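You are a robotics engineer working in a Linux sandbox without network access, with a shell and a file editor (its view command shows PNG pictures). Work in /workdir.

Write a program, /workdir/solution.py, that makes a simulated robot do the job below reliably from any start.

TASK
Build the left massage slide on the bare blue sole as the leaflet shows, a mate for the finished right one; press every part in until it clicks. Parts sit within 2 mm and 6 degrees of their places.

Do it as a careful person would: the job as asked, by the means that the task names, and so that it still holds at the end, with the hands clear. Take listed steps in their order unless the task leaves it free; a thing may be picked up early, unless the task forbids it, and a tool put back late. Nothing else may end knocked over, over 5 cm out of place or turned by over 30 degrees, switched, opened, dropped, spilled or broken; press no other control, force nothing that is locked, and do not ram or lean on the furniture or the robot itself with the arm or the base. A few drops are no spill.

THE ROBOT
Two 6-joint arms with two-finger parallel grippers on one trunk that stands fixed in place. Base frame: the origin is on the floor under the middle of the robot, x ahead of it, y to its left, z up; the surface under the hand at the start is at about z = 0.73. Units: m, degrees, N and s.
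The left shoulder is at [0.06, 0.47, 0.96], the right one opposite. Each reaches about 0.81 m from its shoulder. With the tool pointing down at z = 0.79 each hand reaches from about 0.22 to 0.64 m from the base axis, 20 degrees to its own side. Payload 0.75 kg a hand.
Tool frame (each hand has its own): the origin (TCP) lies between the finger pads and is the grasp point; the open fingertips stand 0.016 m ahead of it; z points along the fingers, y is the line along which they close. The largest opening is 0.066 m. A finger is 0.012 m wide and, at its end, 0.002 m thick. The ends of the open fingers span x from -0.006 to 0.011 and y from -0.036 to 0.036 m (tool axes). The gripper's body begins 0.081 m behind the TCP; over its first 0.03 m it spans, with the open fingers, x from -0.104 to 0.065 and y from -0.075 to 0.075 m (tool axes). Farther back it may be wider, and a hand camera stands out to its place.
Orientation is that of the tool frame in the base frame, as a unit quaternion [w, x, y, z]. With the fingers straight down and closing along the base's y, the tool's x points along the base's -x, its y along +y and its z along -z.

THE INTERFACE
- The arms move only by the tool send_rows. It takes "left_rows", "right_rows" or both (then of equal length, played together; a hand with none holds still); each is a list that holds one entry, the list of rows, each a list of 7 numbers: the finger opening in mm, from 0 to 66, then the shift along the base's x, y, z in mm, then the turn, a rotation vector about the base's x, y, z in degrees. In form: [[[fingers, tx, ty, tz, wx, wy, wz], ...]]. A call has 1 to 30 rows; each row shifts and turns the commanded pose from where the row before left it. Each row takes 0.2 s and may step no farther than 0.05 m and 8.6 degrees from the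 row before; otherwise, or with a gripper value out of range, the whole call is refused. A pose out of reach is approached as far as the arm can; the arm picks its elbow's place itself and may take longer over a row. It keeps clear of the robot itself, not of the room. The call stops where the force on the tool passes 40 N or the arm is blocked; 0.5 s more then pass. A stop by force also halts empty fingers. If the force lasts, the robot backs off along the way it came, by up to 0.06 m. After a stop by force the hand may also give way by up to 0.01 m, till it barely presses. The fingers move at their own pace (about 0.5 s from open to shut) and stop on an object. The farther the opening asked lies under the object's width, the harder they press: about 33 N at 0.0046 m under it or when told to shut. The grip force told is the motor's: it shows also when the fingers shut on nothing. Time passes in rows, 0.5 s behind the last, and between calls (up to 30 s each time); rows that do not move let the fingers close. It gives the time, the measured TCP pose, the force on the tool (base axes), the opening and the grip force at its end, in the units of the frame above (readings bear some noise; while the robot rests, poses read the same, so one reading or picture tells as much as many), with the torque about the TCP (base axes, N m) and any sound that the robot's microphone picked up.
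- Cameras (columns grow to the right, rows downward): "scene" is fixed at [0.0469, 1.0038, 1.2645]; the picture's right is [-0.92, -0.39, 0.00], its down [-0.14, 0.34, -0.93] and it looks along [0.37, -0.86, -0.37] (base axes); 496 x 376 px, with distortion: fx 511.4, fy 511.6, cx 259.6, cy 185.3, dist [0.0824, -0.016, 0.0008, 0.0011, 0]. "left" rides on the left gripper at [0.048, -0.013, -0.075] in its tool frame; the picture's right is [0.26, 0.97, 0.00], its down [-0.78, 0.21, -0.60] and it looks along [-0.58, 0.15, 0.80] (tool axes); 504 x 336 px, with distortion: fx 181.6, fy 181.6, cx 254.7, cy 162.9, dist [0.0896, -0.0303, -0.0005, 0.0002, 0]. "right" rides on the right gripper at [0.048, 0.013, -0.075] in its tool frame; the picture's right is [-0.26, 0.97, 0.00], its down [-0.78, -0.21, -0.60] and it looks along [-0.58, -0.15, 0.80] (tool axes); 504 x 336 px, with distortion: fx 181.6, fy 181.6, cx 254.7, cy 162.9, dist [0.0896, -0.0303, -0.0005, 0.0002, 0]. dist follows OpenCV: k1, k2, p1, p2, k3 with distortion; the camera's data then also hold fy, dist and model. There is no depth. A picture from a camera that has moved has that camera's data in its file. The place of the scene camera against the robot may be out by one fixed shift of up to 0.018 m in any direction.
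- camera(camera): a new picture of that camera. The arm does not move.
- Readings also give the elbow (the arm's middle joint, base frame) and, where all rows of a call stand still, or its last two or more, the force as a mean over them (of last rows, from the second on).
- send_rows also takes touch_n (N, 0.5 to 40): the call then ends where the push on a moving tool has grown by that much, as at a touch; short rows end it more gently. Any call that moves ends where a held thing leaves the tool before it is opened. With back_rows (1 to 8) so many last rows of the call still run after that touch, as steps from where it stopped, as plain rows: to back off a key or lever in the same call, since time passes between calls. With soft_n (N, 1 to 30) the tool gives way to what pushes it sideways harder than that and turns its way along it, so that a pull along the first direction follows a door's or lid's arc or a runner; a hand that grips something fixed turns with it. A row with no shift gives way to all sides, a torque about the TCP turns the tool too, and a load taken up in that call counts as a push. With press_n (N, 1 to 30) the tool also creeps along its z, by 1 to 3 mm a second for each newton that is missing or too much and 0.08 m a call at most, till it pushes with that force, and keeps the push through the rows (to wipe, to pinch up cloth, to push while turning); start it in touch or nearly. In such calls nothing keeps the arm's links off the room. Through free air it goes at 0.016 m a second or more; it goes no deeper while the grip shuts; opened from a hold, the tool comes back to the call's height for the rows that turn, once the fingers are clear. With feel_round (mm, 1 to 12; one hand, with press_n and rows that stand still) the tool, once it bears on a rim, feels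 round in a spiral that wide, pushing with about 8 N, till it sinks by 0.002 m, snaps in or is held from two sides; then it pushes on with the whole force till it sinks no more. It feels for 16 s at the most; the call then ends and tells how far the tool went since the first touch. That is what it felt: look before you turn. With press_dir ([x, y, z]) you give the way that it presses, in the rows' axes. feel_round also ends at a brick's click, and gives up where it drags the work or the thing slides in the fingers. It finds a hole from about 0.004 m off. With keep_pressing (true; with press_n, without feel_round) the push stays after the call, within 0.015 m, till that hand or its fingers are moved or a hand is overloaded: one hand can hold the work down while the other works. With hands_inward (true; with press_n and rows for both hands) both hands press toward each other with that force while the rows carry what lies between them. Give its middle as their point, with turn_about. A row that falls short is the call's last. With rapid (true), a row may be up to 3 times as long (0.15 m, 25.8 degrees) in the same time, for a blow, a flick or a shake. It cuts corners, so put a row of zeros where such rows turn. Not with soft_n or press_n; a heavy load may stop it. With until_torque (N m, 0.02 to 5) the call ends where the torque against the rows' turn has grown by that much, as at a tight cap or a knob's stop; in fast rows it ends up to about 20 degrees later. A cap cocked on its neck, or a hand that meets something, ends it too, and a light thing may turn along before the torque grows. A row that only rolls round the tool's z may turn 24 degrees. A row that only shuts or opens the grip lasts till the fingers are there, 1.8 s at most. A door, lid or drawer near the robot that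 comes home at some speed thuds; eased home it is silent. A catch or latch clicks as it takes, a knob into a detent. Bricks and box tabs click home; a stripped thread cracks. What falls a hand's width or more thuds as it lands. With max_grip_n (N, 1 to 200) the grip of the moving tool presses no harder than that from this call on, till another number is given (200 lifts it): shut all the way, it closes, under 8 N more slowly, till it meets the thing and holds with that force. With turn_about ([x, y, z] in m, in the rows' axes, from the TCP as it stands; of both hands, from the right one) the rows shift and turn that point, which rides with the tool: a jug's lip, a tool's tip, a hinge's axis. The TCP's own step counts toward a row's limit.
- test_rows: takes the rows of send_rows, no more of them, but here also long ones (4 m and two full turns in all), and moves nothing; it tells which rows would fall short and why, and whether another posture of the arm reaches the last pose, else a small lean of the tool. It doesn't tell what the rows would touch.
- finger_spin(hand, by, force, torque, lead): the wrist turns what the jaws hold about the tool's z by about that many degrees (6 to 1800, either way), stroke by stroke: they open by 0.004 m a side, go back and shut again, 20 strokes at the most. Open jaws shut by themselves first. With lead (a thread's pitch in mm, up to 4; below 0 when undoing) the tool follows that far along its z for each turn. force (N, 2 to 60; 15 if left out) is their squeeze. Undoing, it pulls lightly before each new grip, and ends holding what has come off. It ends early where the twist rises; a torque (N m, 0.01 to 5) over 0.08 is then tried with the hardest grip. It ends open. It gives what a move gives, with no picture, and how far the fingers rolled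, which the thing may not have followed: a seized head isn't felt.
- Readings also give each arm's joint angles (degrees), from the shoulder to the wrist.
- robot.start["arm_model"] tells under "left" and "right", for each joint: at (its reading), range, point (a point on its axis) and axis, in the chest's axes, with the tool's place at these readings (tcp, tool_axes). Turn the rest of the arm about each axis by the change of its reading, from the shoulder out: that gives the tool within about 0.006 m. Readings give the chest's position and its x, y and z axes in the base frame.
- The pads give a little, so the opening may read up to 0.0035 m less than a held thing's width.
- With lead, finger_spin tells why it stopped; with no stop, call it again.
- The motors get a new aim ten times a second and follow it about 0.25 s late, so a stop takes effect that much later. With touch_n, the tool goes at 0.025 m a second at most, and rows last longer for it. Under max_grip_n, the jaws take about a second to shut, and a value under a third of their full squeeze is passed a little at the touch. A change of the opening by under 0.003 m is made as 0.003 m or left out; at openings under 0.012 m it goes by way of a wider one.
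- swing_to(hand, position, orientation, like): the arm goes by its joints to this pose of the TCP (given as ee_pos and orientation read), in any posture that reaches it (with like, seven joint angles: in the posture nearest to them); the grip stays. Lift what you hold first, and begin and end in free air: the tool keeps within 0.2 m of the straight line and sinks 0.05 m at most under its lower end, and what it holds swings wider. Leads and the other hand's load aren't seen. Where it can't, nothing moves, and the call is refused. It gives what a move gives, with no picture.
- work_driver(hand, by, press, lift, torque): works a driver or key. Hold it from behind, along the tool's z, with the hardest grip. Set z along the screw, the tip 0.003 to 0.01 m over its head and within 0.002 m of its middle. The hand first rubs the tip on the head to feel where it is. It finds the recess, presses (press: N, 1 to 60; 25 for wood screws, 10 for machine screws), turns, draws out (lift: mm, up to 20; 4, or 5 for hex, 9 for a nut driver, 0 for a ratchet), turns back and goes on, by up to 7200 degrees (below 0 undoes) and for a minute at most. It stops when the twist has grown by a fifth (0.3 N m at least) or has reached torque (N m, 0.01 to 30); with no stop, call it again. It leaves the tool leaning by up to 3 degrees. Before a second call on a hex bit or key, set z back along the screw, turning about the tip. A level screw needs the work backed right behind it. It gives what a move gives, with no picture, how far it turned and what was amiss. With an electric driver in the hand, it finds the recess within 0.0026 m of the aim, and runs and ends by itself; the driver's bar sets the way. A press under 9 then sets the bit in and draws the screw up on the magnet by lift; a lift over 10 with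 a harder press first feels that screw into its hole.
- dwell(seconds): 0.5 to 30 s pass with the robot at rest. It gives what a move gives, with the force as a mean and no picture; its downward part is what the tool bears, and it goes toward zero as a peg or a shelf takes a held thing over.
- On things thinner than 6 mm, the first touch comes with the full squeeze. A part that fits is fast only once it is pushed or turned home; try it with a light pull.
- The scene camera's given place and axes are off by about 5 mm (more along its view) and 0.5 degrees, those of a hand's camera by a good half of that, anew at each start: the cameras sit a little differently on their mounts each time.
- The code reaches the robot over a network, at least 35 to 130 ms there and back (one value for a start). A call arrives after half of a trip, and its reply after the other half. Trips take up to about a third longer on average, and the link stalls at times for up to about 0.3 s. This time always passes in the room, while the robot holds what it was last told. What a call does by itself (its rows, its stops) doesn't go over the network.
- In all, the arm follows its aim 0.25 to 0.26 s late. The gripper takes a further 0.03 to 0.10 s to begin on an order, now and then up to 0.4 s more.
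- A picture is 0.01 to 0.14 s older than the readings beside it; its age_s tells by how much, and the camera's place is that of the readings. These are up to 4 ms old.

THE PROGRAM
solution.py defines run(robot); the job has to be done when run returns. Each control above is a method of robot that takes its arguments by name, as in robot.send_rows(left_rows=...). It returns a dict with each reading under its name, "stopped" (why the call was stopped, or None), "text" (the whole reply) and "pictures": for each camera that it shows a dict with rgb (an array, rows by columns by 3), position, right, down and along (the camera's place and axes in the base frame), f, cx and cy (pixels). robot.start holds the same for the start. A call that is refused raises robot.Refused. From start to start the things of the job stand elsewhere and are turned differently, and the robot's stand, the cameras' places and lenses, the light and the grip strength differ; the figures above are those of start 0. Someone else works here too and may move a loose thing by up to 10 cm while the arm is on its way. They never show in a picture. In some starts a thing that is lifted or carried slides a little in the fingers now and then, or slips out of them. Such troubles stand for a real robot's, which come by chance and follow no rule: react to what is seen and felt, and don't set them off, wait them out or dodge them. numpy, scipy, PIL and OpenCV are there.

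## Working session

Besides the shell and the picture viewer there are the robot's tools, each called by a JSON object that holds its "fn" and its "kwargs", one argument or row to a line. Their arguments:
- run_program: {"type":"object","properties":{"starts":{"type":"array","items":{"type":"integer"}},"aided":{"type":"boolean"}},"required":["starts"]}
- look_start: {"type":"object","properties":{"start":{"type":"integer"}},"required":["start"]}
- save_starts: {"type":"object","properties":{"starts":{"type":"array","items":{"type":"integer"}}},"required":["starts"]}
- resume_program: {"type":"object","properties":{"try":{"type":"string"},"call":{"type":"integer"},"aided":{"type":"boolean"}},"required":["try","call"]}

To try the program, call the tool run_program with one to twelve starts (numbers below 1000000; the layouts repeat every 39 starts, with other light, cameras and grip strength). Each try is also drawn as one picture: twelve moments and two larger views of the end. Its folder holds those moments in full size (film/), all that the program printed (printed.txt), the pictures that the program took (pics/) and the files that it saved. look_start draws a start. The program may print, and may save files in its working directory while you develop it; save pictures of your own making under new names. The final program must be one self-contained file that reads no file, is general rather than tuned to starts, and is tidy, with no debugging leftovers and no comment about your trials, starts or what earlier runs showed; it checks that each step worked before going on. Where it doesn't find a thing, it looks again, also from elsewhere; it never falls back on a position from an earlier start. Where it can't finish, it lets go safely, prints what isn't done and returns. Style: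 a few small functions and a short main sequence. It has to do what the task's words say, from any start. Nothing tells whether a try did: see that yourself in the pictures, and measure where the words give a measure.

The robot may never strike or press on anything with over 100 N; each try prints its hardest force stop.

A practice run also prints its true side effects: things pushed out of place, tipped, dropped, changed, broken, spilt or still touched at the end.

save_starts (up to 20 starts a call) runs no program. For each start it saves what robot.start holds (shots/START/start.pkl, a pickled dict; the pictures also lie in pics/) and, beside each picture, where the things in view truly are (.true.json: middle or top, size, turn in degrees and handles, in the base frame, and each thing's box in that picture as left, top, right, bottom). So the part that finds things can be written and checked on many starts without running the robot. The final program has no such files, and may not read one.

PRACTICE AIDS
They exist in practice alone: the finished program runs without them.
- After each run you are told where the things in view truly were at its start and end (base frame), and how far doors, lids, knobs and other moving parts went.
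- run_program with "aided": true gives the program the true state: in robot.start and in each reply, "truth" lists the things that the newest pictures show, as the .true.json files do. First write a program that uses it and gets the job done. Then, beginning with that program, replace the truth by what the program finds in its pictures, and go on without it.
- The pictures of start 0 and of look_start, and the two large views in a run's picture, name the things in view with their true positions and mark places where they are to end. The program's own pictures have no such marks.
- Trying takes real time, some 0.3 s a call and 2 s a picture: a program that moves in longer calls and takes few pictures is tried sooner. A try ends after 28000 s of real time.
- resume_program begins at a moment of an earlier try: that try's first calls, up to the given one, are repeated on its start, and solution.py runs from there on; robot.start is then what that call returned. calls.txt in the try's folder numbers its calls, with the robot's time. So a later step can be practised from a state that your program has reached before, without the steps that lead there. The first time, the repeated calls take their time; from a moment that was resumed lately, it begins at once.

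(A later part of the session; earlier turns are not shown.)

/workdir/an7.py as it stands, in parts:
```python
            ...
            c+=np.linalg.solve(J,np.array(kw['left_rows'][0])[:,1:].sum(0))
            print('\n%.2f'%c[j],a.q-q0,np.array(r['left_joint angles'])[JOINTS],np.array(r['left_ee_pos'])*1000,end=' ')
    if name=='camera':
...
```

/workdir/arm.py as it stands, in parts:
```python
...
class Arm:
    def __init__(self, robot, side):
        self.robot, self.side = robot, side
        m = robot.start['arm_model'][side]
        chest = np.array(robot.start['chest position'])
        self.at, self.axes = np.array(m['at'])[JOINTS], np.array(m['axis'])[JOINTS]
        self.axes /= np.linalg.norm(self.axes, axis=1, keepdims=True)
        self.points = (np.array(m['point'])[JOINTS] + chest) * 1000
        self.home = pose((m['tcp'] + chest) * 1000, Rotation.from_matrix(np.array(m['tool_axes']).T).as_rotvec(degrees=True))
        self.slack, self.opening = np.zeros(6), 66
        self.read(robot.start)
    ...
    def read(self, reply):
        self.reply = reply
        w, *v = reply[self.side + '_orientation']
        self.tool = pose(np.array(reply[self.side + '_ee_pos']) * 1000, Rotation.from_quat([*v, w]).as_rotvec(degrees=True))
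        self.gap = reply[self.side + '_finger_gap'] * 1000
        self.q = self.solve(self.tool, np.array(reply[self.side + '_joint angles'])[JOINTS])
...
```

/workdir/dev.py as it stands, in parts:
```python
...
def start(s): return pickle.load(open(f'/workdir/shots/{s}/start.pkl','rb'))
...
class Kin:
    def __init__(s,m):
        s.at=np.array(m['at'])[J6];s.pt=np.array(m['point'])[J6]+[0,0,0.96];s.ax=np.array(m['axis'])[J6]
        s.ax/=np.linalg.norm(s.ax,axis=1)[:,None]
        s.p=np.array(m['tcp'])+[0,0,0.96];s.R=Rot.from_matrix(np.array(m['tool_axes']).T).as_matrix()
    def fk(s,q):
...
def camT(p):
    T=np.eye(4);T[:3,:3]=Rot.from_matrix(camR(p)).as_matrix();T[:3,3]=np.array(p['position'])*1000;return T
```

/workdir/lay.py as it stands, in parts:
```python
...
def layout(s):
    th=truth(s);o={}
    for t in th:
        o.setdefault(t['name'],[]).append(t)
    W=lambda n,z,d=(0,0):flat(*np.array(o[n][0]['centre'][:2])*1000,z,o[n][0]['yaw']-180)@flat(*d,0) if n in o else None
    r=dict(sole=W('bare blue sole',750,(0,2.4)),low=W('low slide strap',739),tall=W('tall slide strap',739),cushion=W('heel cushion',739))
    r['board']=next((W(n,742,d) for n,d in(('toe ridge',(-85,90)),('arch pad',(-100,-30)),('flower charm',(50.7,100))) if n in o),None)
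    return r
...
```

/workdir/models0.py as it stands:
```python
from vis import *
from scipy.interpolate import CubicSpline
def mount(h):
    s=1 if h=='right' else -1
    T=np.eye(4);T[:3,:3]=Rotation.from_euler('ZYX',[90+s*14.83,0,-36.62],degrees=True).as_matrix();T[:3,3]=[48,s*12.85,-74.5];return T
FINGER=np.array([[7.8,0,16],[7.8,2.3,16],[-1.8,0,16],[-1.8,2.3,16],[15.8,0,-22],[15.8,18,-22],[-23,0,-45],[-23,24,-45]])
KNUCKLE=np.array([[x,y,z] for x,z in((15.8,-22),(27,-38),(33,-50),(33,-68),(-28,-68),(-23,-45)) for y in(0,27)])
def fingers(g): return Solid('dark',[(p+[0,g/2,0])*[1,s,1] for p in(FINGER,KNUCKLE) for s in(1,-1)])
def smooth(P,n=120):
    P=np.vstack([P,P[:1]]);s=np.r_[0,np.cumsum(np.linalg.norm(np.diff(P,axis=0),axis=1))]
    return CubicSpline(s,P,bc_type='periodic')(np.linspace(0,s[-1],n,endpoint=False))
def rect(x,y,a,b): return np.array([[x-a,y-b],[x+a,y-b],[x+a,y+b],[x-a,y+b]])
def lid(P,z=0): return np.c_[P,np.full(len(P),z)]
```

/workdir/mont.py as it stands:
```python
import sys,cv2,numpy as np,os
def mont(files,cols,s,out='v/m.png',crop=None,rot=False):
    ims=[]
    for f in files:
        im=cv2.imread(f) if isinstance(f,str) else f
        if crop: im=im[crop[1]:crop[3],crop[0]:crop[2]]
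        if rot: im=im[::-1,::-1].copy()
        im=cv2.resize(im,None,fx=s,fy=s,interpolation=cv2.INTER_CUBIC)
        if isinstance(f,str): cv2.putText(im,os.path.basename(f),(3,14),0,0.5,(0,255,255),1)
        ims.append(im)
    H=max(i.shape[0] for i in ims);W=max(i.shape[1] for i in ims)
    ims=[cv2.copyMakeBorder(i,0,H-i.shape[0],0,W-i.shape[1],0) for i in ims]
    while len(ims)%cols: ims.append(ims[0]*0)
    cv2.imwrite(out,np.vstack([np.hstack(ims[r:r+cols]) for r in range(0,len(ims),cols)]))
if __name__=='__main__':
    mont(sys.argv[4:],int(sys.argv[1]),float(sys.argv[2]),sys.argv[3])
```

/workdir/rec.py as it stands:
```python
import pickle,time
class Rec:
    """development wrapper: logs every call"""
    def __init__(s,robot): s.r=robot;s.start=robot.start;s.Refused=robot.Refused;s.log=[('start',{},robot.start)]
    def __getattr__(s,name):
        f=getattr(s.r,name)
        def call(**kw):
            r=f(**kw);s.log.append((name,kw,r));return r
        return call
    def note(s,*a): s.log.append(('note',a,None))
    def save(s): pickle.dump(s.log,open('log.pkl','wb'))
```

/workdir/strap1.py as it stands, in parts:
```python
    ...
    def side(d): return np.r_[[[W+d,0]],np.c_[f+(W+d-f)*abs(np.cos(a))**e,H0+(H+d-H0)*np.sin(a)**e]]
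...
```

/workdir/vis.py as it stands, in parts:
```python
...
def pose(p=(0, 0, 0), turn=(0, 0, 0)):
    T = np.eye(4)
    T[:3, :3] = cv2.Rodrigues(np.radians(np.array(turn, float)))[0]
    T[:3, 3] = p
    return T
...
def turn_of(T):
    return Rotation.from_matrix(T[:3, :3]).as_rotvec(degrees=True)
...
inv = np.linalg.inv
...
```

```bash
cd /workdir && cat > chk1.py <<'E'
from dev import *
from vis import *
from models0 import mount
np.set_printoptions(precision=2,suppress=True,linewidth=170)
L=pickle.load(open('runs/008_start0/log.pkl','rb'))
last=None;out={'left':[],'right':[]}
for n,kw,r in L:
    if n in('start','send_rows'): last=r
    if n in('camera','start'):
      for h in r['pictures']:
        if h=='scene':continue
        w,*v=last[h+'_orientation']
        T=pose(np.array(last[h+'_ee_pos'])*1000,Rotation.from_quat([*v,w]).as_rotvec(degrees=True))
        D=inv(T@mount(h))@camT(r['pictures'][h]);out[h].append(np.r_[D[:3,3],turn_of(D)])
for h in out: o=np.array(out[h]);print(o[:6],o.mean(0),o.std(0),sep='\n')
print(L[5][2]['text'] if L[5][2] else L[6][2]['text'])
E
python chk1.py
```

```text
[[-0.12  0.1  -1.24 -0.08  0.   -0.03]
 [-0.12  0.31 -0.38 -0.03  0.03  0.03]
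 [ 0.08  0.34 -0.59 -0.05 -0.06  0.1 ]
 [ 0.47 -0.1  -0.43 -0.1   0.02  0.11]
 [ 0.38 -3.38 -0.4   0.57  0.08  0.15]
 [ 0.11  0.02 -0.59 -0.02 -0.01  0.09]]
[-0.16  0.09 -0.46 -0.01 -0.    0.09]
[0.33 0.87 0.22 0.14 0.04 0.05]
[[ 0.84  0.15  1.19 -0.1   0.    0.1 ]
 [ 0.67  0.19  1.64 -0.05 -0.06  0.12]
 [ 0.4  -0.09  1.55 -0.12 -0.01  0.07]
 [ 0.51 -0.56  0.86 -0.27  0.09  0.12]
 [-0.36 -1.01  1.11 -0.14  0.42 -0.61]
 [-0.17 -0.84  1.27 -0.15  0.21 -0.24]]
[ 0.12 -0.2   1.28 -0.07  0.02  0.03]
[0.55 0.49 0.21 0.07 0.12 0.17]
taken
```

```bash
cd /workdir && python - <<'E'
import pickle,numpy as np
np.set_printoptions(precision=2,suppress=True,linewidth=170)
print(pickle.load(open('board2.pkl','rb'))[1])
E
cat ba.py; cat > sol.py <<'E'
import cv2
import numpy as np
from scipy.interpolate import CubicSpline
from scipy.spatial.distance import cdist
from scipy.spatial.transform import Rotation

inv, norm = np.linalg.inv, np.linalg.norm


# ---------------------------------------------------------------- poses

def pose(shift=(0, 0, 0), turn=(0, 0, 0)):
    T = np.eye(4)
    T[:3, :3] = cv2.Rodrigues(np.radians(np.array(turn, float)))[0]
    T[:3, 3] = shift
    return T


def flat(x, y, z, yaw=0):
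    return pose((x, y, z), (0, 0, yaw))


def pointing_down(x, y, z, yaw, tilt):
    """A tool pose whose fingers lean by tilt toward the heading yaw."""
    return flat(x, y, z, yaw) @ pose(turn=(0, 180 - tilt, 0))


def up(height):
    return pose((0, 0, height))


def apart(A, B):
    """The shift and the turn that take pose B to pose A."""
    return np.r_[A[:3, 3] - B[:3, 3], Rotation.from_matrix(A[:3, :3] @ B[:3, :3].T).as_rotvec(degrees=True)]


def yaw_of(T):
    return np.degrees(np.arctan2(T[1, 0], T[0, 0]))


def carry(T, points):
    return np.asarray(points, float) @ T[:3, :3].T + T[:3, 3]


# ---------------------------------------------------------------- shapes

def oblong(a, b, r, n=32):
    """A rectangle of half sizes a and b, grown by r with round corners."""
    t = (np.arange(n) + 0.5) * 2 * np.pi / n
    P = np.c_[np.cos(t), np.sin(t)]
    return r * P + np.sign(P) * (a, b)


def disc(r, x=0, y=0):
    return oblong(0, 0, r) + (x, y)


def level(outline, *heights):
    return np.vstack([np.c_[outline, np.full(len(outline), z)] for z in heights])


def along(loop, step):
    """Evenly spaced points on a closed polygon, and for each a point a little farther on."""
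    loop = np.vstack([loop, loop[:1]])
    s = np.r_[0, np.cumsum(norm(np.diff(loop, axis=0), axis=1))]
    at = np.arange(step / 2, s[-1], step)
    return [np.c_[tuple(np.interp(at + d, s, c) for c in loop.T)] for d in (0, 0.02)]


def smooth(loop):
    loop = np.vstack([loop, loop[:1]])
    s = np.r_[0, np.cumsum(norm(np.diff(loop, axis=0), axis=1))]
    return CubicSpline(s, loop, bc_type='periodic')(np.linspace(0, s[-1], 120, endpoint=False))


class Solid:
    """A one-coloured body: convex pieces, or a slab (outline, thickness) below z = 0; and the rims of its holes."""

    def __init__(self, colour, pieces=(), slab=None, holes=()):
        self.colour, self.pieces, self.slab, self.holes = colour, pieces, slab, holes

    def loops(self, eye):
        """The outlines that are seen from the point eye."""
        if self.slab:
            outline, thickness = self.slab
            edge, ray = np.roll(outline, -1, 0) - outline, eye[:2] - outline
            return [np.c_[outline, -thickness * (edge[:, 1] * ray[:, 0] > edge[:, 0] * ray[:, 1])]]
        loops = []
        for piece in self.pieces:
            rays = piece - eye
            ahead = rays.mean(0)
            plane = rays @ np.linalg.svd([ahead])[2][1:].T / (rays @ ahead)[:, None]
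            loops.append(piece[cv2.convexHull(plane.astype(np.float32), returnPoints=False)[:, 0]])
        return loops


def pad(colour, a, r, height, top_r, top, bottom=0):
    return Solid(colour, [np.vstack([level(oblong(a, 0, r), bottom, height), level(oblong(a, 0, top_r), top)])])


def fivefold(colour, outline, height):
    return Solid(colour, [carry(flat(0, 0, 0, yaw), level(outline, 0, height)) for yaw in range(0, 360, 72)])


def strap(span, height, wall):
    """An arched band with a tab under each foot and a hole in its top."""
    t = np.linspace(0, np.pi / 2, 7)
    sides = [np.r_[[[span + d, 0]], np.c_[14 + (span + d - 14) * abs(np.cos(t)) ** 1.08,
                                          wall + (height + d - wall) * np.sin(t) ** 1.08]] for d in (2.1, -2.1)]
    outer, inner = (np.r_[side, side[::-1] * (-1, 1)] for side in sides)
    band = [np.array([[x, y, z] for x, z in (*outer[k:k + 2], *inner[k:k + 2]) for y in (-17, 17)])
            for k in range(len(outer) - 1)]
    tabs = [level(oblong(2.1, 12, 0, 4) + (x, 0), -8.8, 0) for x in (span, -span)]
    return Solid('pale', band + tabs)


def fingers(gap, *pieces):
    return Solid('dark', [(np.array(p) + (0, gap / 2, 0)) * (1, side, 1) for p in pieces for side in (1, -1)])


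FINGER = [[7.8, 0, 15.9], [7.8, 2.6, 15.9], [-1.7, 0, 15.7], [15.8, 18.1, -22], [-22.5, 5.7, -42]]
KNUCKLE = [[x, y, z] for x, z in ((15.8, -22), (27, -38), (33, -50), (33, -68), (-28, -68), (-23, -45)) for y in (0, 27)]

STUDS = {colour: pad(colour, 0, 8.35, 7.6, 7.3, 9.4) for colour in ('red', 'yellow', 'green')}
PEG_HOLES = [(x, y) for y in (-75, -44) for x in (-28, 0, 28)] + [(20, 50), (20, 20), (20, -10), (-17, 34), (-17, 6), (-19, -105), (13, -105)]
SOLE = Solid('blue', slab=(smooth(np.array([
    [-28.2, 121.3], [-38.3, 105.3], [-41.5, 82.9], [-40.9, 53.1], [-42.8, 22.9], [-50.7, -17.1], [-54.8, -53.2],
    [-54.2, -82.9], [-44.8, -112.7], [-22.7, -130.3], [3.4, -132.6], [27.1, -125.3], [44.0, -106.9], [52.8, -81.1],
    [54.5, -47.7], [51.0, -12.2], [44.6, 27.4], [41.7, 63.2], [41.9, 87.2], [37.9, 106.7], [28.8, 120.6],
    [14.6, 126.9], [-3.8, 128.1]])), 9),
    holes=[level(disc(4.4, *hole), 0) for hole in PEG_HOLES] + [level(disc(24.5, 0, 92), 0)]
    + [level(oblong(2.55, 12.65, 0, 4) + (side * x, y), 0) for x, y in ((41, -16), (47, -62)) for side in (1, -1)])
BOARD = Solid('wood', slab=(along(oblong(95, 95, 5) + (25, -25), 2)[0], 12))
RIDGE = pad('purple', 18.3, 7.5, 7.5, 6.5, 9)
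ARCH = pad('orange', 14, 12.9, 9.5, 11.5, 11)
CUSHION = pad('pale', 0, 24, 6.8, 20, 11, -9)
STAR = fivefold('orange', np.array([[-12.4, 0], [-6, 4.35], [3.7, 0], [-6, -4.35]]), 8.3)
FLOWER = fivefold('pink', np.r_[disc(4.7, -7.07), [[0, 3], [0, -3]]], 8)
LOW, TALL = strap(47, 42, 10.3), strap(41, 57.3, 24.6)


# ---------------------------------------------------------------- pictures

SHADES = dict(table=[(120, 134, 116), (70, 80, 66)], wood=[(163, 120, 72)], red=[(190, 52, 50)],
              yellow=[(192, 157, 39)], green=[(43, 125, 50)], orange=[(197, 110, 39)], purple=[(112, 58, 132)],
              pink=[(205, 100, 138)], blue=[(48, 73, 127)], dark=[(32, 32, 30)],
              pale=[(200, 190, 184), (125, 122, 112), (138, 136, 146), (90, 91, 93)])


def tint(rgb):
    log = np.log(np.asarray(rgb, np.float32) + 8)
    return np.stack([log[..., 0] - log[..., 1], log[..., 2] - log[..., 1], 0.25 * log.max(-1)], -1)


def white_balance(rgb):
    """The gains that give the table top its known shade."""
    t = tint(rgb)
    table = (abs(t[..., 0] + 0.13) < 0.11) & (abs(t[..., 1] + 0.14) < 0.12) & (rgb[..., 1] > 75)
    return SHADES['table'][0] / np.median(rgb[table], axis=0)


def sample(image, uv, outside=0):
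    uv = uv.astype(np.float32)
    return cv2.remap(image, uv[..., 0], uv[..., 1], cv2.INTER_LINEAR, borderValue=outside)


class View:
    """A picture, the camera's pose, each pixel's share of each colour, and the pixels that the hand covers."""

    def __init__(self, picture, gains, camera, covers):
        self.lens, self.camera = picture, camera
        self.rgb = (picture['rgb'] * gains).astype(np.float32)
        tints = tint(cv2.GaussianBlur(self.rgb, (0, 0), 0.5)).reshape(-1, 3)
        far = np.array([cdist(tint(shades), tints).min(0) for shades in SHADES.values()], np.float32)
        like = np.exp((far.min(0) - far) / 0.02)
        self.share = dict(zip(SHADES, (like / like.sum(0)).reshape(-1, *self.rgb.shape[:2])))
        self.hidden = np.pad(np.zeros(np.subtract(self.rgb.shape[:2], 2), np.uint8), 1, constant_values=255)
        self.cover(covers)

    def cover(self, covers):
        mask = np.zeros_like(self.hidden)
        for solid, T in covers:
            for loop in solid.loops(self.eye(T)):
                self.paint(mask, carry(T, loop), 255)
        self.hidden = self.hidden | cv2.dilate(mask, np.ones((7, 7), np.uint8))

    def eye(self, T):
        return carry(inv(T), self.camera[:3, 3])

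    def pixels(self, points):
        lens, X = self.lens, carry(inv(self.camera), points)
        k1, k2, p1, p2, k3 = lens['dist']
        x, y = np.clip(X[..., :2] / np.maximum(X[..., 2:], 1), -1.6, 1.6).T
        r = x * x + y * y
        s = np.minimum(r, 3)
        grow = 1 + s * (k1 + s * (k2 + s * k3))
        return np.stack([lens['f'] * (x * grow + 2 * p1 * x * y + p2 * (r + 2 * x * x)) + lens['cx'],
                         lens['fy'] * (y * grow + p1 * (r + 2 * y * y) + 2 * p2 * x * y) + lens['cy']]).T

    def paint(self, image, loop, value):
        cv2.fillPoly(image, [np.round(self.pixels(along(loop, 1)[0]) * 16).astype(np.int32)], value, shift=4)


def contour(view, T, model):
    """The visible outlines of a model at T: name, whether of a hole, points and their outward picture normals."""
    names = list(model)
    names[1:] = sorted(names[1:], key=lambda name: -norm(view.eye(T @ model[name][1])))
    label, outlines = np.zeros_like(view.hidden), []
    for number, name in enumerate(names, 1):
        solid, place = model[name]
        for hole, loops in enumerate((solid.loops(view.eye(T @ place)), solid.holes)):
            for loop in loops:
                view.paint(label, carry(T @ place, loop), 0 if hole else number)
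                outlines.append((name, hole, number, carry(place, loop)))
    label |= view.hidden
    for name, hole, number, loop in outlines:
        points, ahead = along(loop, 1 if np.ptp(loop, axis=0).max() < 120 else 2.5)
        uv = view.pixels(carry(T, points))
        tangent = view.pixels(carry(T, ahead)) - uv
        normal = tangent[:, ::-1] * (1, -1) / (norm(tangent, axis=1, keepdims=True) + 1e-9)
        normal *= np.sign(np.sum(normal * (uv - uv.mean(0)))) * (-1 if hole else 1)
        inner, outer = (sample(label, np.round(uv + k * normal)[None], 255)[0] for k in (-1.5, 1.8))
        keep = (inner == number) & (outer < number) & (norm(tangent, axis=1) > 0.004)
        if keep.any():
            yield name, hole, points[keep], normal[keep]


def find_edges(view, uv, normal, colour, hole, reach):
    """How far along each normal the colour ends (pixels), and whether it does."""
    t = np.arange(-reach - 2.5, reach + 2.6, 0.5)
    line = uv[:, None] + normal[:, None] * t[:, None]
    rgb, share = sample(view.rgb, line), sample(view.share[colour], line)
    if hole:
        lit = np.percentile(rgb[..., 2] * share, 80, axis=1)[:, None] + 1
        share = share * np.clip((rgb[..., 2] / lit - 0.55) / 0.3, 0, 1)
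    drop = (share[:, 1:-9] + share[:, 2:-8] + share[:, 3:-7] - share[:, 7:-3] - share[:, 8:-2] - share[:, 9:-1]) / 3
    contrast = norm(rgb[:, 4:-6] - rgb[:, 6:-4], axis=2) / (rgb[:, 5:-5].max(2) + 20)
    best = np.argmax((drop > 0.4) * drop * contrast * np.exp(-(t[5:-5] / reach) ** 2), axis=1)
    rows = np.arange(len(uv))
    near = rgb[rows[:, None], best[:, None] + np.arange(1, 10)]
    change = np.array([[-1, 0, 1]]) if hole else near[:, :2].mean(1) - near[:, -2:].mean(1)
    slope = np.maximum(-np.diff((near * change[:, None]).sum(2), axis=1), 0) ** 2 + 1e-9
    return t[best + 5] + slope @ np.arange(-1.75, 1.8, 0.5) / slope.sum(1), drop[rows, best] > 0.4


DEBUG = []
def fit(view, guess, model, free=(20, 20, 20, 5, 5, 5), reaches=(10, 6, 3, 2)):
    """Moves a model from a guessed pose onto the picture's edges. Gives the pose and, per solid, which points agree."""
    d, prior = np.zeros(6), 1 / np.square(free)

    def moved(d):
        return guess @ pose(d[:3], d[3:])

    for reach in reaches:
        found = []
        for name, hole, points, normal in contour(view, moved(d), model):
            uv = view.pixels(carry(moved(d), points))
            offset, seen = find_edges(view, uv, normal, model[name][0].colour, hole, reach)
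            found.append(([name] * len(uv), points, normal, (uv * normal).sum(1) + offset, seen))
        if not found:
            return guess, {}
        names, points, normal, edge, seen = map(np.concatenate, zip(*found))

        def miss(d):
            return edge - (view.pixels(carry(moved(d), points)) * normal).sum(1)

        for scale in reach / np.arange(2, 6):
            r = miss(d)
            J = np.array([(r - miss(d + e)) / 0.01 for e in np.eye(6) * 0.01])
            weighted = J * seen / (scale ** 2 + r ** 2) / 6
            d = d + np.linalg.solve(weighted @ J.T + np.diag(prior), weighted @ r - prior * d)
    agree = seen & (abs(miss(d)) < 1)
    DEBUG.append(dict(view=view, T=moved(d), points=points, seen=seen, r=miss(d), sd=np.sqrt(np.diag(inv(weighted @ J.T + np.diag(prior))))))
    return moved(d), {name: agree[names == name] for name in model if name in names}


def alone(solid):
    return {'it': (solid, np.eye(4))}


def support(agree):
    """The share of a model's visible outline that the picture bears out; little where little is visible."""
    return sum(a.sum() for a in agree.values()) / (sum(map(len, agree.values())) + 5)


# ---------------------------------------------------------------- arms

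JOINTS = [0, 1, 3, 4, 5, 6]
PLAY = np.array([0.2, 0.85, 0.45, 0.18, 0.22, 0.18])    # how far friction lets each joint trail its aim


class Arm:
    def __init__(self, robot, side):
        self.robot, self.side = robot, side
        model, chest = robot.start['arm_model'][side], np.array(robot.start['chest position'])
        self.at, axes = np.array(model['at'])[JOINTS], np.array(model['axis'])[JOINTS]
        self.axes = axes / norm(axes, axis=1, keepdims=True)
        self.points = (np.array(model['point'])[JOINTS] + chest) * 1000
        self.home = pose((model['tcp'] + chest) * 1000, Rotation.from_matrix(np.transpose(model['tool_axes'])).as_rotvec(True))
        self.sign = 1 if side == 'right' else -1
        self.mount = flat(48, self.sign * 12.85, -74.5, 90 + self.sign * 14.83) @ pose(turn=(-36.62, 0, 0))
        self.gains = white_balance(robot.start['pictures'][side]['rgb'])
        self.opening = 66
        self.read(robot.start)
        self.aim = self.q

    def forward(self, q):
        """The tool's pose at these joint angles, and its Jacobian."""
        T, axes, points = np.eye(4), [], []
        for axis, point, angle in zip(self.axes, self.points, q - self.at):
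            axes.append(T[:3, :3] @ axis)
            points.append(carry(T, point))
            turn = pose(turn=axis * angle)
            turn[:3, 3] = point - carry(turn, point)
            T = T @ turn
        T = T @ self.home
        return T, np.c_[np.radians(np.cross(axes, T[:3, 3] - points)), axes].T

    def solve(self, target, q):
        for _ in range(25):
            T, J = self.forward(q)
            step = np.linalg.solve(J, apart(target, T))
            q = q + step / max(1, abs(step).max() / 15)
            if abs(step).max() < 0.002:
                break
        return q

    def posture(self, target):
        """The joint angles for a pose, elbow up and wrist unflipped."""
        x, y = carry(target, (0, 0, -200))[:2] - self.points[1, :2]
        heading = np.degrees(np.arctan2(y, x))
        roll = (heading - yaw_of(target) + 360) % 360 - 180
        return self.solve(target, np.array([heading, 30, 80, 0, 60, roll]))

    def read(self, reply):
        w, *v = reply[self.side + '_orientation']
        self.tool = pose(np.multiply(reply[self.side + '_ee_pos'], 1000), Rotation.from_quat([*v, w]).as_rotvec(True))
        self.q = self.solve(self.tool, np.array(reply[self.side + '_joint angles'])[JOINTS])
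        self.gap = reply[self.side + '_finger_gap'] * 1000
        self.reply = reply

    def send(self, steps, **options):
        for first in range(0, len(steps), 30):
            rows = [[float(v) for v in (self.opening, *step)] for step in steps[first:first + 30]]
            self.read(self.robot.send_rows(**{self.side + '_rows': [rows]}, **options))
            if self.reply['stopped']:
                break
        return self.reply

    def follow(self, targets, pace=35, **options):
        """Goes through poses, each joint evenly, aiming past the joints' friction."""
        q, aim, steps = self.q, np.clip(self.aim, self.q - PLAY, self.q + PLAY), []
        for target in targets:
            goal = self.solve(target, q) if norm(apart(target, self.forward(q)[0])) < 60 else self.posture(target)
            new = np.where(abs(goal - q) > 0.03, goal + np.sign(goal - q) * PLAY, aim)
            path = [self.forward(a)[0] for a in np.linspace(aim, new, 7)]
            longest = max(max(norm(d[:3]) / pace, norm(d[3:]) / 7) for d in map(apart, path[1:], path))
            path = [self.forward(a)[0] for a in np.linspace(aim, new, int(longest * 6) + 2)]
            steps += map(apart, path[1:], path)
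            q, aim = goal, new
        self.aim = aim
        return self.send(steps + [np.zeros(6)] * 2, **options)

    def travel(self, target, height=880):
        """Goes to a pose by way of a safe height."""
        self.follow([up(height - T[2, 3]) @ T for T in (self.tool, target) if T[2, 3] < height - 10] + [target])

    def grip(self, opening, **options):
        self.opening = opening
        self.send([np.zeros(6)] * 4, **options)

    def look(self, *pieces):
        picture = self.robot.camera(camera=self.side)['pictures'][self.side]
        return View(picture, self.gains, self.tool @ self.mount, [(fingers(self.gap, *(pieces or (FINGER, KNUCKLE))), self.tool)])

    def calibrate(self):
        """Finds the camera's true place on the hand from the outline of the open fingers."""
        view = self.look(KNUCKLE)
        model = {'fingers': (fingers(self.gap, FINGER), inv(self.mount))}
        T, agree = fit(view, view.camera, model, (2, 2, 3, 0.6, 0.6, 0.6), (14, 14, 10, 8, 5, 3, 2))
        self.mount = self.mount @ inv(T) @ view.camera
        return support(agree)
E
cat > dbg.py <<'E'
from sol import *
import sol,pickle
from mont import mont
np.set_printoptions(precision=2,suppress=True,linewidth=170)
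def draw(ds,s=2,crop=None,gamma=0.8,view=None,hid=False):
    if isinstance(ds,dict): ds=[ds]
    view=view or ds[0]['view']
    im=(255*np.clip(view.rgb[...,::-1]/255,0,1)**gamma).astype(np.uint8)
    if hid: im[view.hidden>0,0]=120
    im=cv2.resize(im,None,fx=s,fy=s,interpolation=cv2.INTER_CUBIC)
    for d in ds:
        uv=view.pixels(carry(d['T'],d['points']))
        for u,ok,r in zip(uv,d['seen'],d['r']):
            c=(0,255,0) if ok and abs(r)<1 else (0,255,255) if ok else (0,0,255)
            x,y=np.round((u+.5)*s-.5).astype(int)
            if 0<=y<im.shape[0] and 0<=x<im.shape[1]: im[y:y+1+(s>2),x:x+1+(s>2)]=c
    if crop: im=im[crop[1]*s:crop[3]*s,crop[0]*s:crop[2]*s]
    return im
class Still:
    """a robot that only shows its start"""
    def __init__(s,st): s.start=st
    def camera(s,camera): return s.start
def vec(T): return apart(T,np.eye(4))
def xyzyaw(T): return np.r_[T[:3,3],yaw_of(T),np.degrees(T[:2,2])]
E
cat > t1.py <<'E'
from dbg import *
import dev
ims=[]
for s in range(0,39,3):
  for h in('left','right'):
    A=Arm(Still(dev.start(s)),h);M=A.mount
    sc=A.calibrate();print(s,h,round(sc,2),vec(inv(M)@A.mount),DEBUG[-1]['sd'])
    if s<6: ims.append(draw(DEBUG[-1],hid=True))
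mont(ims,2,.9)
E
time python t1.py
```

```text
[ -74.16  125.05 -125.03   75.08   12.      8.29    7.59    7.35    9.38   18.24    7.46    8.62    6.2     9.38   85.07  -90.08   13.96   12.76   10.83   11.     10.
  100.24   29.99   12.42    7.44    8.33   -0.06  -99.86    7.07    4.71    8.01    0.      0.25]
from dev import *
from models0 import *
from scipy.spatial import cKDTree
np.set_printoptions(precision=2,suppress=True,linewidth=170)
def dense(v,T,model,names):
    """all rim points per part with normals"""
    out={}
    for name in names:
        solid,place=model[name];U=[];N=[];Hh=[]
        for hole,loops in enumerate((solid.loops(v,T@place),solid.holes)):
            for loop in loops:
                p,a=along(loop,0.5);uv=v.pixels(carry(T@place,p));d=v.pixels(carry(T@place,a))-uv
                n=d[:,::-1]*(1,-1)/(np.linalg.norm(d,axis=1,keepdims=True)+1e-12)
                n*=np.sign(np.sum(n*(uv-uv.mean(0))))*(-1 if hole else 1)
                U.append(uv);N.append(n)
        out[name]=(np.vstack(U),np.vstack(N))
    return out
def bundle(V,Ts,covs,build,x,sig,extra=None,rounds=(5,3,2,2),free=(20,20,20,5,5,5)):
    x=np.array(x,float);x0=x.copy();Ts=list(Ts);sig=np.array(sig,float)
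    for reach in rounds:
        obs=[]
        for v,T,c in zip(V,Ts,covs):
            names,points,normal,target,seen,hole=measure(v,T,build(x),c,reach)
            uv=v.pixels(carry(T,points));e=uv+normal*(target-(uv*normal).sum(1))[:,None]
            obs.append({n:(e[seen&(names==n)],normal[seen&(names==n)]) for n in np.unique(names[seen])})
        def res(i,T,model):
            D=dense(V[i],T,model,obs[i]);r=[]
            for n,(e,nn) in obs[i].items():
                U,N=D[n];k=cKDTree(np.c_[U,N*4]).query(np.c_[e,nn*4])[1];r.append(((e-U[k])*N[k]).sum(1))
            return np.concatenate(r)
        for it in range(2):
            m=build(x);R=[res(i,T,m) for i,T in enumerate(Ts)];ofs=np.r_[0,np.cumsum([len(r) for r in R])]
            r=np.concatenate(R);J=np.zeros((len(r),len(x)+6*len(V)))
            for j in range(len(x)):
                if sig[j]<1e-3: continue
                y=x.copy();y[j]+=.1;mm=build(y);J[:,j]=(r-np.concatenate([res(i,T,mm) for i,T in enumerate(Ts)]))/.1
            for i,T in enumerate(Ts):
                for j in range(6):
                    d=np.zeros(6);d[j]=.05;J[ofs[i]:ofs[i+1],len(x)+6*i+j]=(R[i]-res(i,T@pose(d[:3],d[3:]),m))/.05
            J=np.clip(J,-8,8)
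            w=1/(1+(r/(reach/5))**2)/(reach/5)**2/4
            pr=np.r_[1/np.maximum(sig,1e-3)**2,np.tile(1/np.square(free),len(V))]
            d=np.linalg.solve((J.T*w)@J+np.diag(pr),(J.T*w)@r-pr*np.r_[x-x0,np.zeros(6*len(V))])
            x=x+d[:len(x)];Ts=[T@pose(e[:3],e[3:]) for T,e in zip(Ts,d[len(x):].reshape(-1,6))]
        print(reach,'median',np.median(abs(r)),'inl',np.mean(abs(r)<.7),flush=True)
    return x,Ts
0 left 0.95 [-0.04  2.7  -1.29 -0.26  0.04 -0.14] [0.47 0.35 0.2  0.22 0.26 0.08]
0 right 0.97 [-1.01  1.08  3.96 -0.39 -0.12 -0.08] [0.55 0.38 0.2  0.24 0.29 0.08]
3 left 0.84 [ 2.4   3.55  4.72 -0.11  0.16  0.47] [0.55 0.34 0.2  0.23 0.29 0.08]
3 right 0.93 [ 1.71  2.04  4.46 -0.05 -0.03  0.26] [0.54 0.34 0.2  0.21 0.29 0.09]
6 left 0.95 [ 0.61  0.11  2.09 -0.32  0.16  0.11] [0.55 0.46 0.2  0.28 0.3  0.09]
6 right 0.96 [ 0.84 -2.34  0.23  0.11  0.06 -0.04] [0.51 0.49 0.21 0.29 0.28 0.1 ]
9 left 0.96 [ 2.63  0.22 -0.68 -0.21  0.17 -0.33] [0.53 0.48 0.21 0.3  0.29 0.09]
9 right 0.96 [-1.77 -2.25  2.79 -0.04 -0.02 -0.24] [0.57 0.55 0.2  0.33 0.31 0.1 ]
12 left 0.96 [-0.06 -0.93 -2.52 -0.01  0.26 -0.19] [0.49 0.48 0.21 0.29 0.27 0.1 ]
12 right 0.97 [ 1.78 -1.2   1.24 -0.16  0.06 -0.19] [0.49 0.44 0.2  0.27 0.27 0.1 ]
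15 left 0.94 [ 2.38  3.37 -6.45 -0.21  0.17 -0.1 ] [0.45 0.36 0.21 0.23 0.25 0.08]
15 right 0.97 [ 0.88 -0.83  0.57  0.21 -0.11 -0.01] [0.5  0.45 0.2  0.27 0.27 0.09]
18 left 0.96 [-1.19 -0.33  2.05  0.02  0.28  0.12] [0.52 0.45 0.2  0.27 0.28 0.09]
18 right 0.97 [ 0.63 -2.43 -0.95  0.13 -0.08  0.18] [0.5  0.49 0.21 0.29 0.28 0.1 ]
21 left 0.96 [ 1.66 -1.73 -5.01  0.02  0.19 -0.14] [0.49 0.51 0.22 0.3  0.27 0.1 ]
21 right 0.96 [-0.84 -0.45 -0.46 -0.16 -0.   -0.03] [0.51 0.46 0.21 0.28 0.28 0.09]
24 left 0.97 [ 0.99  0.24 -4.9  -0.05  0.28  0.14] [0.47 0.46 0.21 0.28 0.26 0.09]
24 right 0.98 [ 3.24  2.61 -0.36 -0.1   0.01  0.22] [0.44 0.3  0.21 0.19 0.25 0.08]
27 left 0.96 [-0.43  1.11 -2.31  0.06  0.17 -0.31] [0.47 0.43 0.21 0.26 0.26 0.09]
27 right 0.97 [-2.52  1.77 -2.11 -0.15 -0.23  0.11] [0.48 0.42 0.21 0.26 0.26 0.08]
30 left 0.96 [ 1.95  2.92  3.72 -0.19  0.4  -0.05] [0.53 0.33 0.21 0.21 0.28 0.08]
30 right 0.97 [ 0.61 -0.81 -3.64 -0.14 -0.05 -0.16] [0.47 0.45 0.21 0.27 0.26 0.1 ]
33 left 0.95 [-1.22 -1.41 -2.19  0.18 -0.08 -0.07] [0.49 0.47 0.22 0.28 0.27 0.1 ]
33 right 0.96 [ 0.73  3.53 -3.06 -0.38 -0.02  0.14] [0.46 0.32 0.2  0.2  0.25 0.08]
36 left 0.94 [-0.88 -0.68  2.46 -0.16  0.1   0.05] [0.55 0.45 0.21 0.28 0.3  0.1 ]
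36 right 0.97 [-2.55  0.11 -0.94 -0.   -0.04  0.11] [0.51 0.49 0.21 0.3  0.28 0.09]
real	0m3.296s
user	0m3.014s
sys	0m0.363s
```

View /workdir/v/m.png

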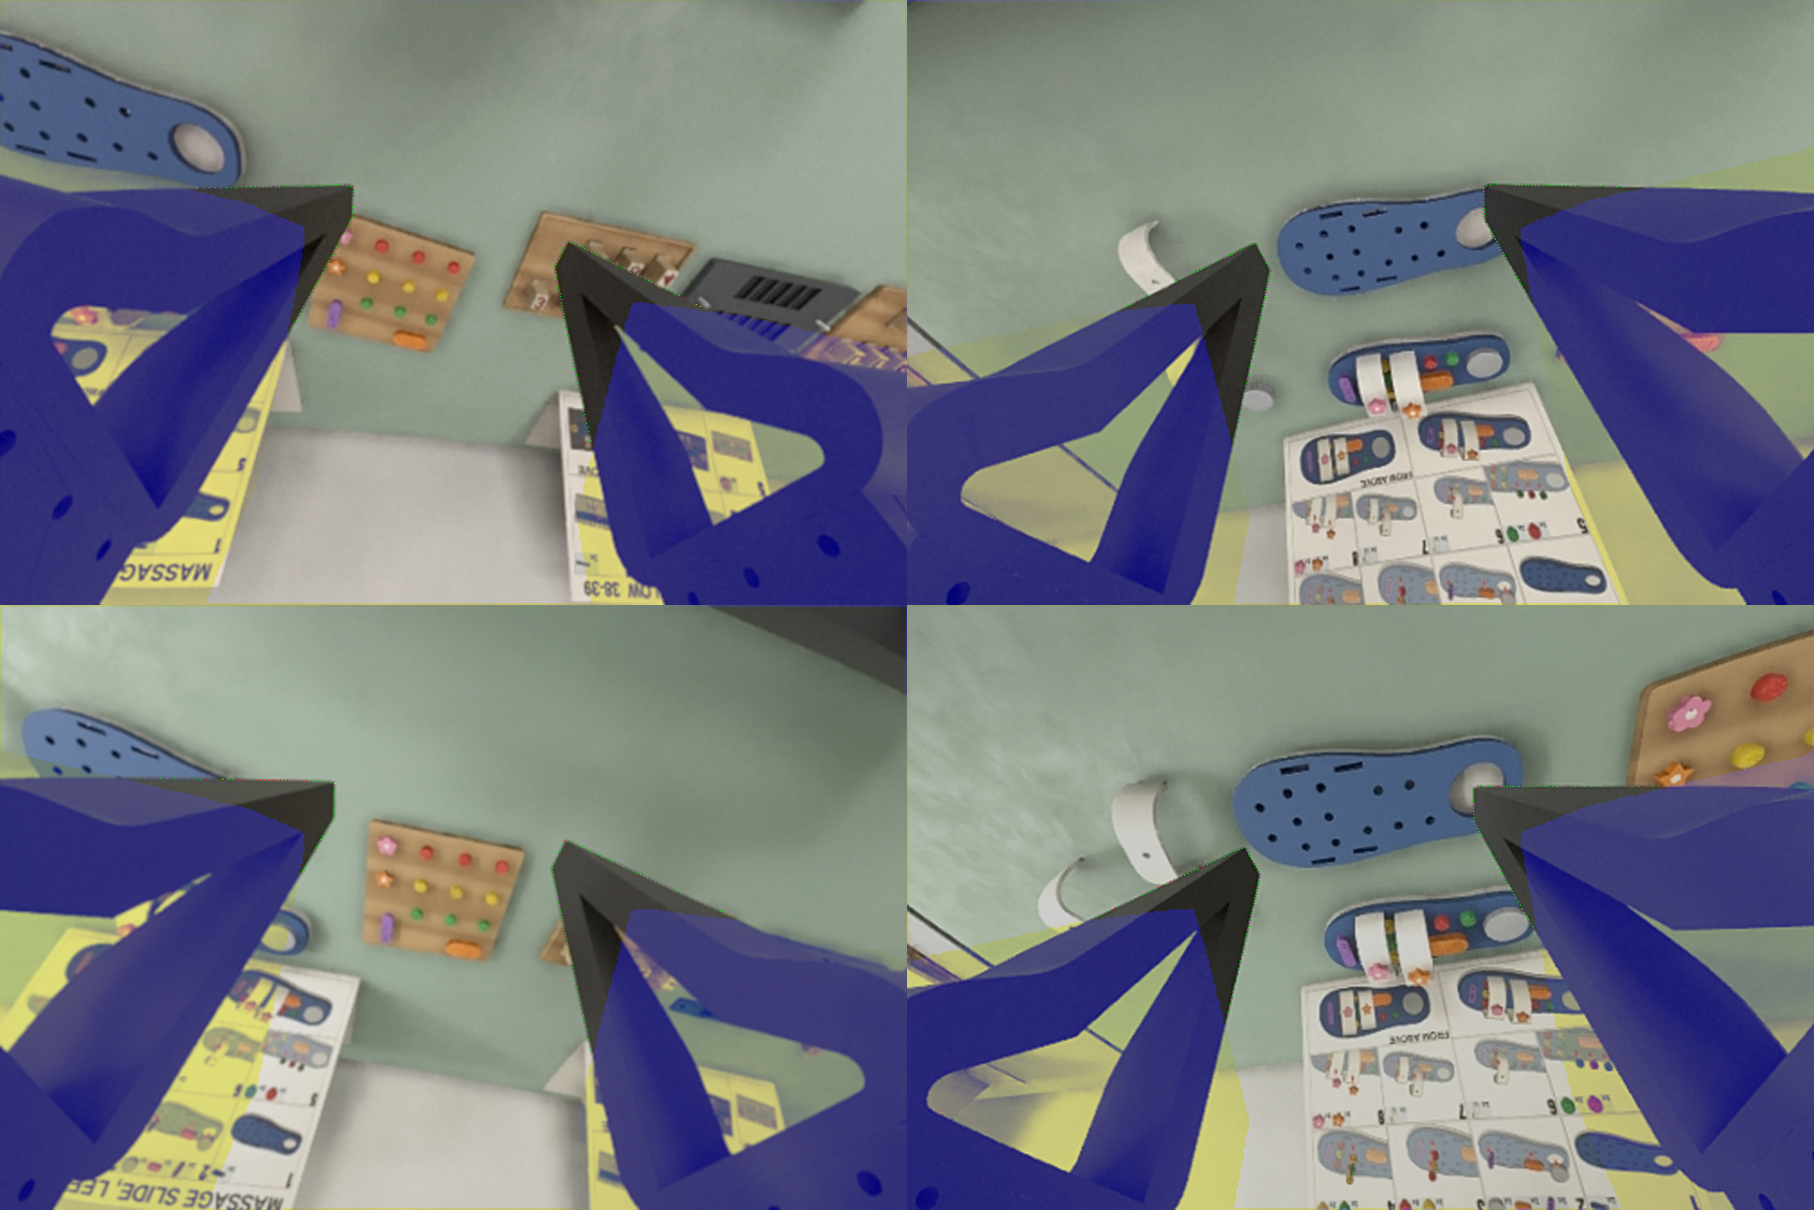

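```bash
cd /workdir && sed -i 's/^RIDGE = .*/RIDGE = pad('"'purple'"', 18.25, 7.45, 8.4, 6.2, 9.4)/; s/^ARCH = .*/ARCH = pad('"'orange'"', 14, 12.8, 10.6, 11, 11)/' sol.py && cat > ph.py <<'E'
from dbg import *
from rec import Rec
import cv2
def grasp(x,y,clear,yaw,tilt):
    t=np.radians(abs(tilt))
    return pointing_down(x,y,clear+4.8*np.sin(t)+2.5*np.cos(t),yaw,tilt)@pose((-3,0,-13.5))
N=[0]
def shot(ds,tag,**k):
    N[0]+=1;cv2.imwrite(f'd{N[0]:02d}_{tag}.png',draw(ds,**k))
def say(A,tag):
    r=A.reply;s=A.side
    extra=[l for l in r['text'].split('\n') if not l.startswith(('left_','right_','chest','time'))]
    print(tag,'t',r['time'],xyzyaw(A.tool)[:3],'F',r[s+'_contact_force'],'gap',round(A.gap,1),r[s+'_finger_force'],r['stopped'],extra,{k:r[k] for k in r if not k.startswith(('left','right','chest')) and k not in('text','time','stopped','pictures','arm_model')})
def level_(T): return flat(*T[:3,3],yaw_of(T))
def sight(A,T,model,tag,free=(10,10,10,3,3,3),reaches=(10,6,3,2),covers=(),view=None):
    v=view or A.look()
    if covers: v.cover(covers)
    T1,ag=fit(v,T,model,free,reaches);d=DEBUG[-1]
    print(' ',tag,xyzyaw(T1),'sup',round(support(ag),2),len(d['r']),'sd',d['sd']);shot(d,tag)
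    return T1,v
BOARDM={'board':(BOARD,np.eye(4)),'ridge':(RIDGE,flat(85,-90,0)),'arch':(ARCH,flat(100,30,0,90)),'star':(STAR,flat(0,-100,0)),'flower':(FLOWER,flat(-50,-100,0))}
for i,c in enumerate(STUDS):
    for j in range(3): BOARDM[c+str(j)]=(STUDS[c],flat(50*i-50,50*j-50,0))
E
python -c "
from lay import *
for k,v in layout(0).items(): print(k,v[:3,3],yaw_of(v))"
cat > solution.py <<'E'
import sys; sys.path.insert(0,'/workdir')
from ph import *
import lay
def run(robot):
    robot=Rec(robot)
    try: main(robot)
    finally: robot.save()
def main(robot):
    L,R=Arm(robot,'left'),Arm(robot,'right')
    W=lay.layout(0)
    print(L.calibrate(),R.calibrate())
    L.travel(pointing_down(330,400,950,0,0))
    C=flat(*W['cushion'][:3,3]);S=W['sole']
    G=grasp(0,0,1.5,10,20)
    R.travel(up(70)@C@G);say(R,'above')
    for h in(30,12,3):
        C,_=sight(R,C,alone(CUSHION),'cushion',free=(15,15,8,1.5,1.5,.01),reaches=(16,10,6,3,2))
        R.follow([up(h)@level_(C)@G],pace=15);say(R,'down')
    C,_=sight(R,C,alone(CUSHION),'cushion',free=(5,5,5,1.5,1.5,.01))
    print('err',apart(level_(C)@G,R.tool))
    R.follow([level_(C)@G],pace=5);say(R,'down')
    R.grip(0);say(R,'grip')
    H=inv(R.tool)@C
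    R.follow([up(40)@R.tool],pace=15);say(R,'lift')
    C,_=sight(R,R.tool@H,alone(CUSHION),'held',free=(3,3,3,2,2,.01));print(vec(H),vec(inv(R.tool)@C));H=inv(R.tool)@C
    seat=flat(0,92,0,35-yaw_of(S))
    R.travel(up(60)@S@seat@inv(H));say(R,'over')
    for h in(35,20,13,13,12):
        v=R.look()
        C,_=sight(R,R.tool@H,alone(CUSHION),'held',free=(1,1,1,1,1,.01),reaches=(4,3,2),view=v);H=inv(R.tool)@C
        S,_=sight(R,S,alone(SOLE),'sole',free=(20,20,20,5,5,5),reaches=(20,14,10,6,3,2) if h>30 else (6,3,2),covers=[(CUSHION,C)],view=v)
        print('rel',vec(inv(S@seat)@C))
        R.follow([S@seat@up(h)@inv(H)],pace=10);say(R,'down')
    robot.note('aligned')
    R.send([np.zeros(6)]*15,press_n=8,press_dir=[0,0,-1]);say(R,'press8')
    v=R.look()
    C,_=sight(R,R.tool@H,alone(CUSHION),'held',free=(1,1,1,1,1,.01),reaches=(4,3,2),view=v)
    S,_=sight(R,S,alone(SOLE),'sole',reaches=(6,3,2),covers=[(CUSHION,C)],view=v)
    print('rel',vec(inv(S@seat)@C))
    for f in(15,25,30):
        R.send([np.zeros(6)]*10,press_n=f,press_dir=[0,0,-1]);say(R,f'press{f}')
    R.look()
    R.grip(60);say(R,'open')
    R.follow([up(40)@R.tool],pace=15);say(R,'lift')
    S,v=sight(R,S,{'sole':(SOLE,np.eye(4)),'c':(CUSHION,seat)},'sole',reaches=(6,3,2))
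E
```

```text
sole [ 451.12560629 -102.60328912  750.        ] -3.0000000000000004
low [ 420. -356.  739.] 10.999999999999991
tall [ 558. -387.  739.] 1.9999999999999918
cushion [ 657. -356.  739.] -13.0
board [581.60181802 228.68804784 742.        ] -7.0
```

{"fn": "run_program", "kwargs": {
  "starts": [0]
}}

```text
start 0: the program ran to its end; ended at 46 s after 35 calls; force stops 0; side effects: massage sole is still touched; massage heel is still touched; picture: runs/009_start0/film.png
truly, at the start (base frame, m): bare blue sole middle [0.451, -0.105, 0.74], turned 177.0 degrees; heel cushion middle [0.657, -0.356, 0.74], turned 167.0 degrees; arch pad middle [0.683, 0.246, 0.743], turned 173.0 degrees; toe ridge middle [0.655, 0.129, 0.742], turned 173.0 degrees; red massage stud middle [0.536, 0.283, 0.743], turned 173.0 degrees; yellow massage stud middle [0.586, 0.278, 0.743], turned 173.0 degrees; red massage stud middle [0.531, 0.234, 0.743], turned 173.0 degrees; yellow massage stud middle [0.58, 0.228, 0.743], turned 173.0 degrees; green massage stud middle [0.636, 0.272, 0.743], turned 173.0 degrees; yellow massage stud middle [0.575, 0.178, 0.743], turned 173.0 degrees; green massage stud middle [0.63, 0.222, 0.743], turned 173.0 degrees; red massage stud middle [0.525, 0.184, 0.743], turned 173.0 degrees; green massage stud middle [0.624, 0.173, 0.743], turned 173.0 degrees; low slide strap middle [0.42, -0.356, 0.756], turned -169.0 degrees; tall slide strap middle [0.558, -0.387, 0.764], turned -178.0 degrees; flower charm middle [0.519, 0.134, 0.742], turned 173.0 degrees
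truly, at the end (base frame, m): bare blue sole middle [0.457, -0.096, 0.74], turned 175.0 degrees; heel cushion middle [0.464, -0.002, 0.751], turned -158.0 degrees; arch pad middle [0.683, 0.246, 0.743], turned 173.0 degrees; toe ridge middle [0.655, 0.129, 0.742], turned 173.0 degrees; red massage stud middle [0.536, 0.283, 0.743], turned 173.0 degrees; yellow massage stud middle [0.586, 0.278, 0.743], turned 173.0 degrees; red massage stud middle [0.531, 0.234, 0.743], turned 173.0 degrees; yellow massage stud middle [0.58, 0.228, 0.743], turned 173.0 degrees; green massage stud middle [0.636, 0.272, 0.743], turned 173.0 degrees; yellow massage stud middle [0.575, 0.178, 0.743], turned 173.0 degrees; green massage stud middle [0.63, 0.222, 0.743], turned 173.0 degrees; red massage stud middle [0.525, 0.184, 0.743], turned 173.0 degrees; green massage stud middle [0.624, 0.173, 0.743], turned 173.0 degrees; low slide strap middle [0.42, -0.356, 0.756], turned -169.0 degrees; tall slide strap middle [0.558, -0.387, 0.764], turned -178.0 degrees; flower charm middle [0.519, 0.134, 0.742], turned 173.0 degrees
down t 25.8 [448.9  -9.6 785.6] F [-5.8, -6.9, 2.7] gap 46.3 33.1 None ["right joints allow a turn about the tool's z of: [170.0, -180.0]"] {}
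  held [452.27  -6.76 768.88  35.47  -1.9    1.83] sup 0.87 137 sd [0.17 0.11 0.23 0.74 0.71 0.01]
  sole [450.53 -99.15 750.    -2.17  -2.56   1.46] sup 0.96 220 sd [0.13 0.08 0.21 0.21 0.24 0.09]
rel [-0.77  0.49 21.13  0.08  0.75 -0.32]
down t 27.6 [448.6 -10.1 776.9] F [0.9, 1.6, 2.4] gap 46.5 33.3 None ["right joints allow a turn about the tool's z of: [170.0, -180.0]"] {}
  held [451.86  -7.21 760.61  35.98  -1.87   1.85] sup 0.91 134 sd [0.16 0.1  0.22 0.71 0.63 0.01]
  sole [449.7  -98.3  750.41  -2.23  -2.31   1.57] sup 0.96 150 sd [0.18 0.08 0.32 0.25 0.3  0.13]
rel [-1.5  -0.34 12.59  0.03  0.52  0.25]
down t 29.1 [449.2 -11.5 774.2] F [0.7, 0.6, 4.9] gap 46.5 32.7 None ["right joints allow a turn about the tool's z of: [170.0, -180.0]"] {}
  held [452.53  -8.73 758.08  35.76  -1.63   2.59] sup 0.9 134 sd [0.16 0.1  0.22 0.7  0.61 0.01]
  sole [449.7  -98.22 750.29  -2.26  -2.2    1.54] sup 0.96 154 sd [0.18 0.07 0.3  0.24 0.27 0.12]
rel [-1.96 -1.87 10.09 -0.52  1.07  0.08]
down t 30.8 [448.8 -10.7 773.8] F [6.7, 9.6, -3.8] gap 46.5 32.7 None ["right joints allow a turn about the tool's z of: [170.0, -180.0]"] {}
press8 t 34.5 [451.6  -4.1 773.8] F [-2.6, -4.1, 9.9] gap 46.5 33.0 None ["right joints allow a turn about the tool's z of: [170.0, -180.0]"] {}
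  held [455.43  -0.57 757.84  35.67  -2.37   0.66] sup 0.91 134 sd [0.17 0.1  0.22 0.67 0.6  0.01]
  sole [448.86 -95.81 749.97  -2.95  -2.13   1.36] sup 0.94 176 sd [0.21 0.08 0.31 0.29 0.24 0.15]
rel [ 3.56  1.36  9.88  0.43 -0.6   0.61]
press15 t 37.4 [453.1  -2.4 772.7] F [-5.1, -8.1, 15.4] gap 46.5 32.8 None ["right joints allow a turn about the tool's z of: [170.0, -180.0]"] {}
press25 t 40.0 [457.    2.4 766.2] F [-10.0, -11.6, 26.0] gap 46.5 32.6 None ["right joints allow a turn about the tool's z of: [160.0, -180.0]"] {}
press30 t 42.6 [461.6   7.9 766.1] F [-11.5, -13.0, 33.4] gap 46.5 32.9 None ["right joints allow a turn about the tool's z of: [160.0, -180.0]"] {}
open t 44.4 [458.9  11.3 766. ] F [-11.7, -12.2, 32.4] gap 59.3 0.1 None ["right joints allow a turn about the tool's z of: [160.0, -180.0]"] {}
lift t 46.2 [452.4   2.9 766.8] F [6.1, 7.9, 2.9] gap 59.5 0.1 None ["right joints allow a turn about the tool's z of: [170.0, -180.0]"] {}
  sole [453.59 -89.76 751.95  -4.15  -1.35   1.37] sup 0.35 306 sd [0.91 0.36 0.86 0.53 0.39 0.67]
```

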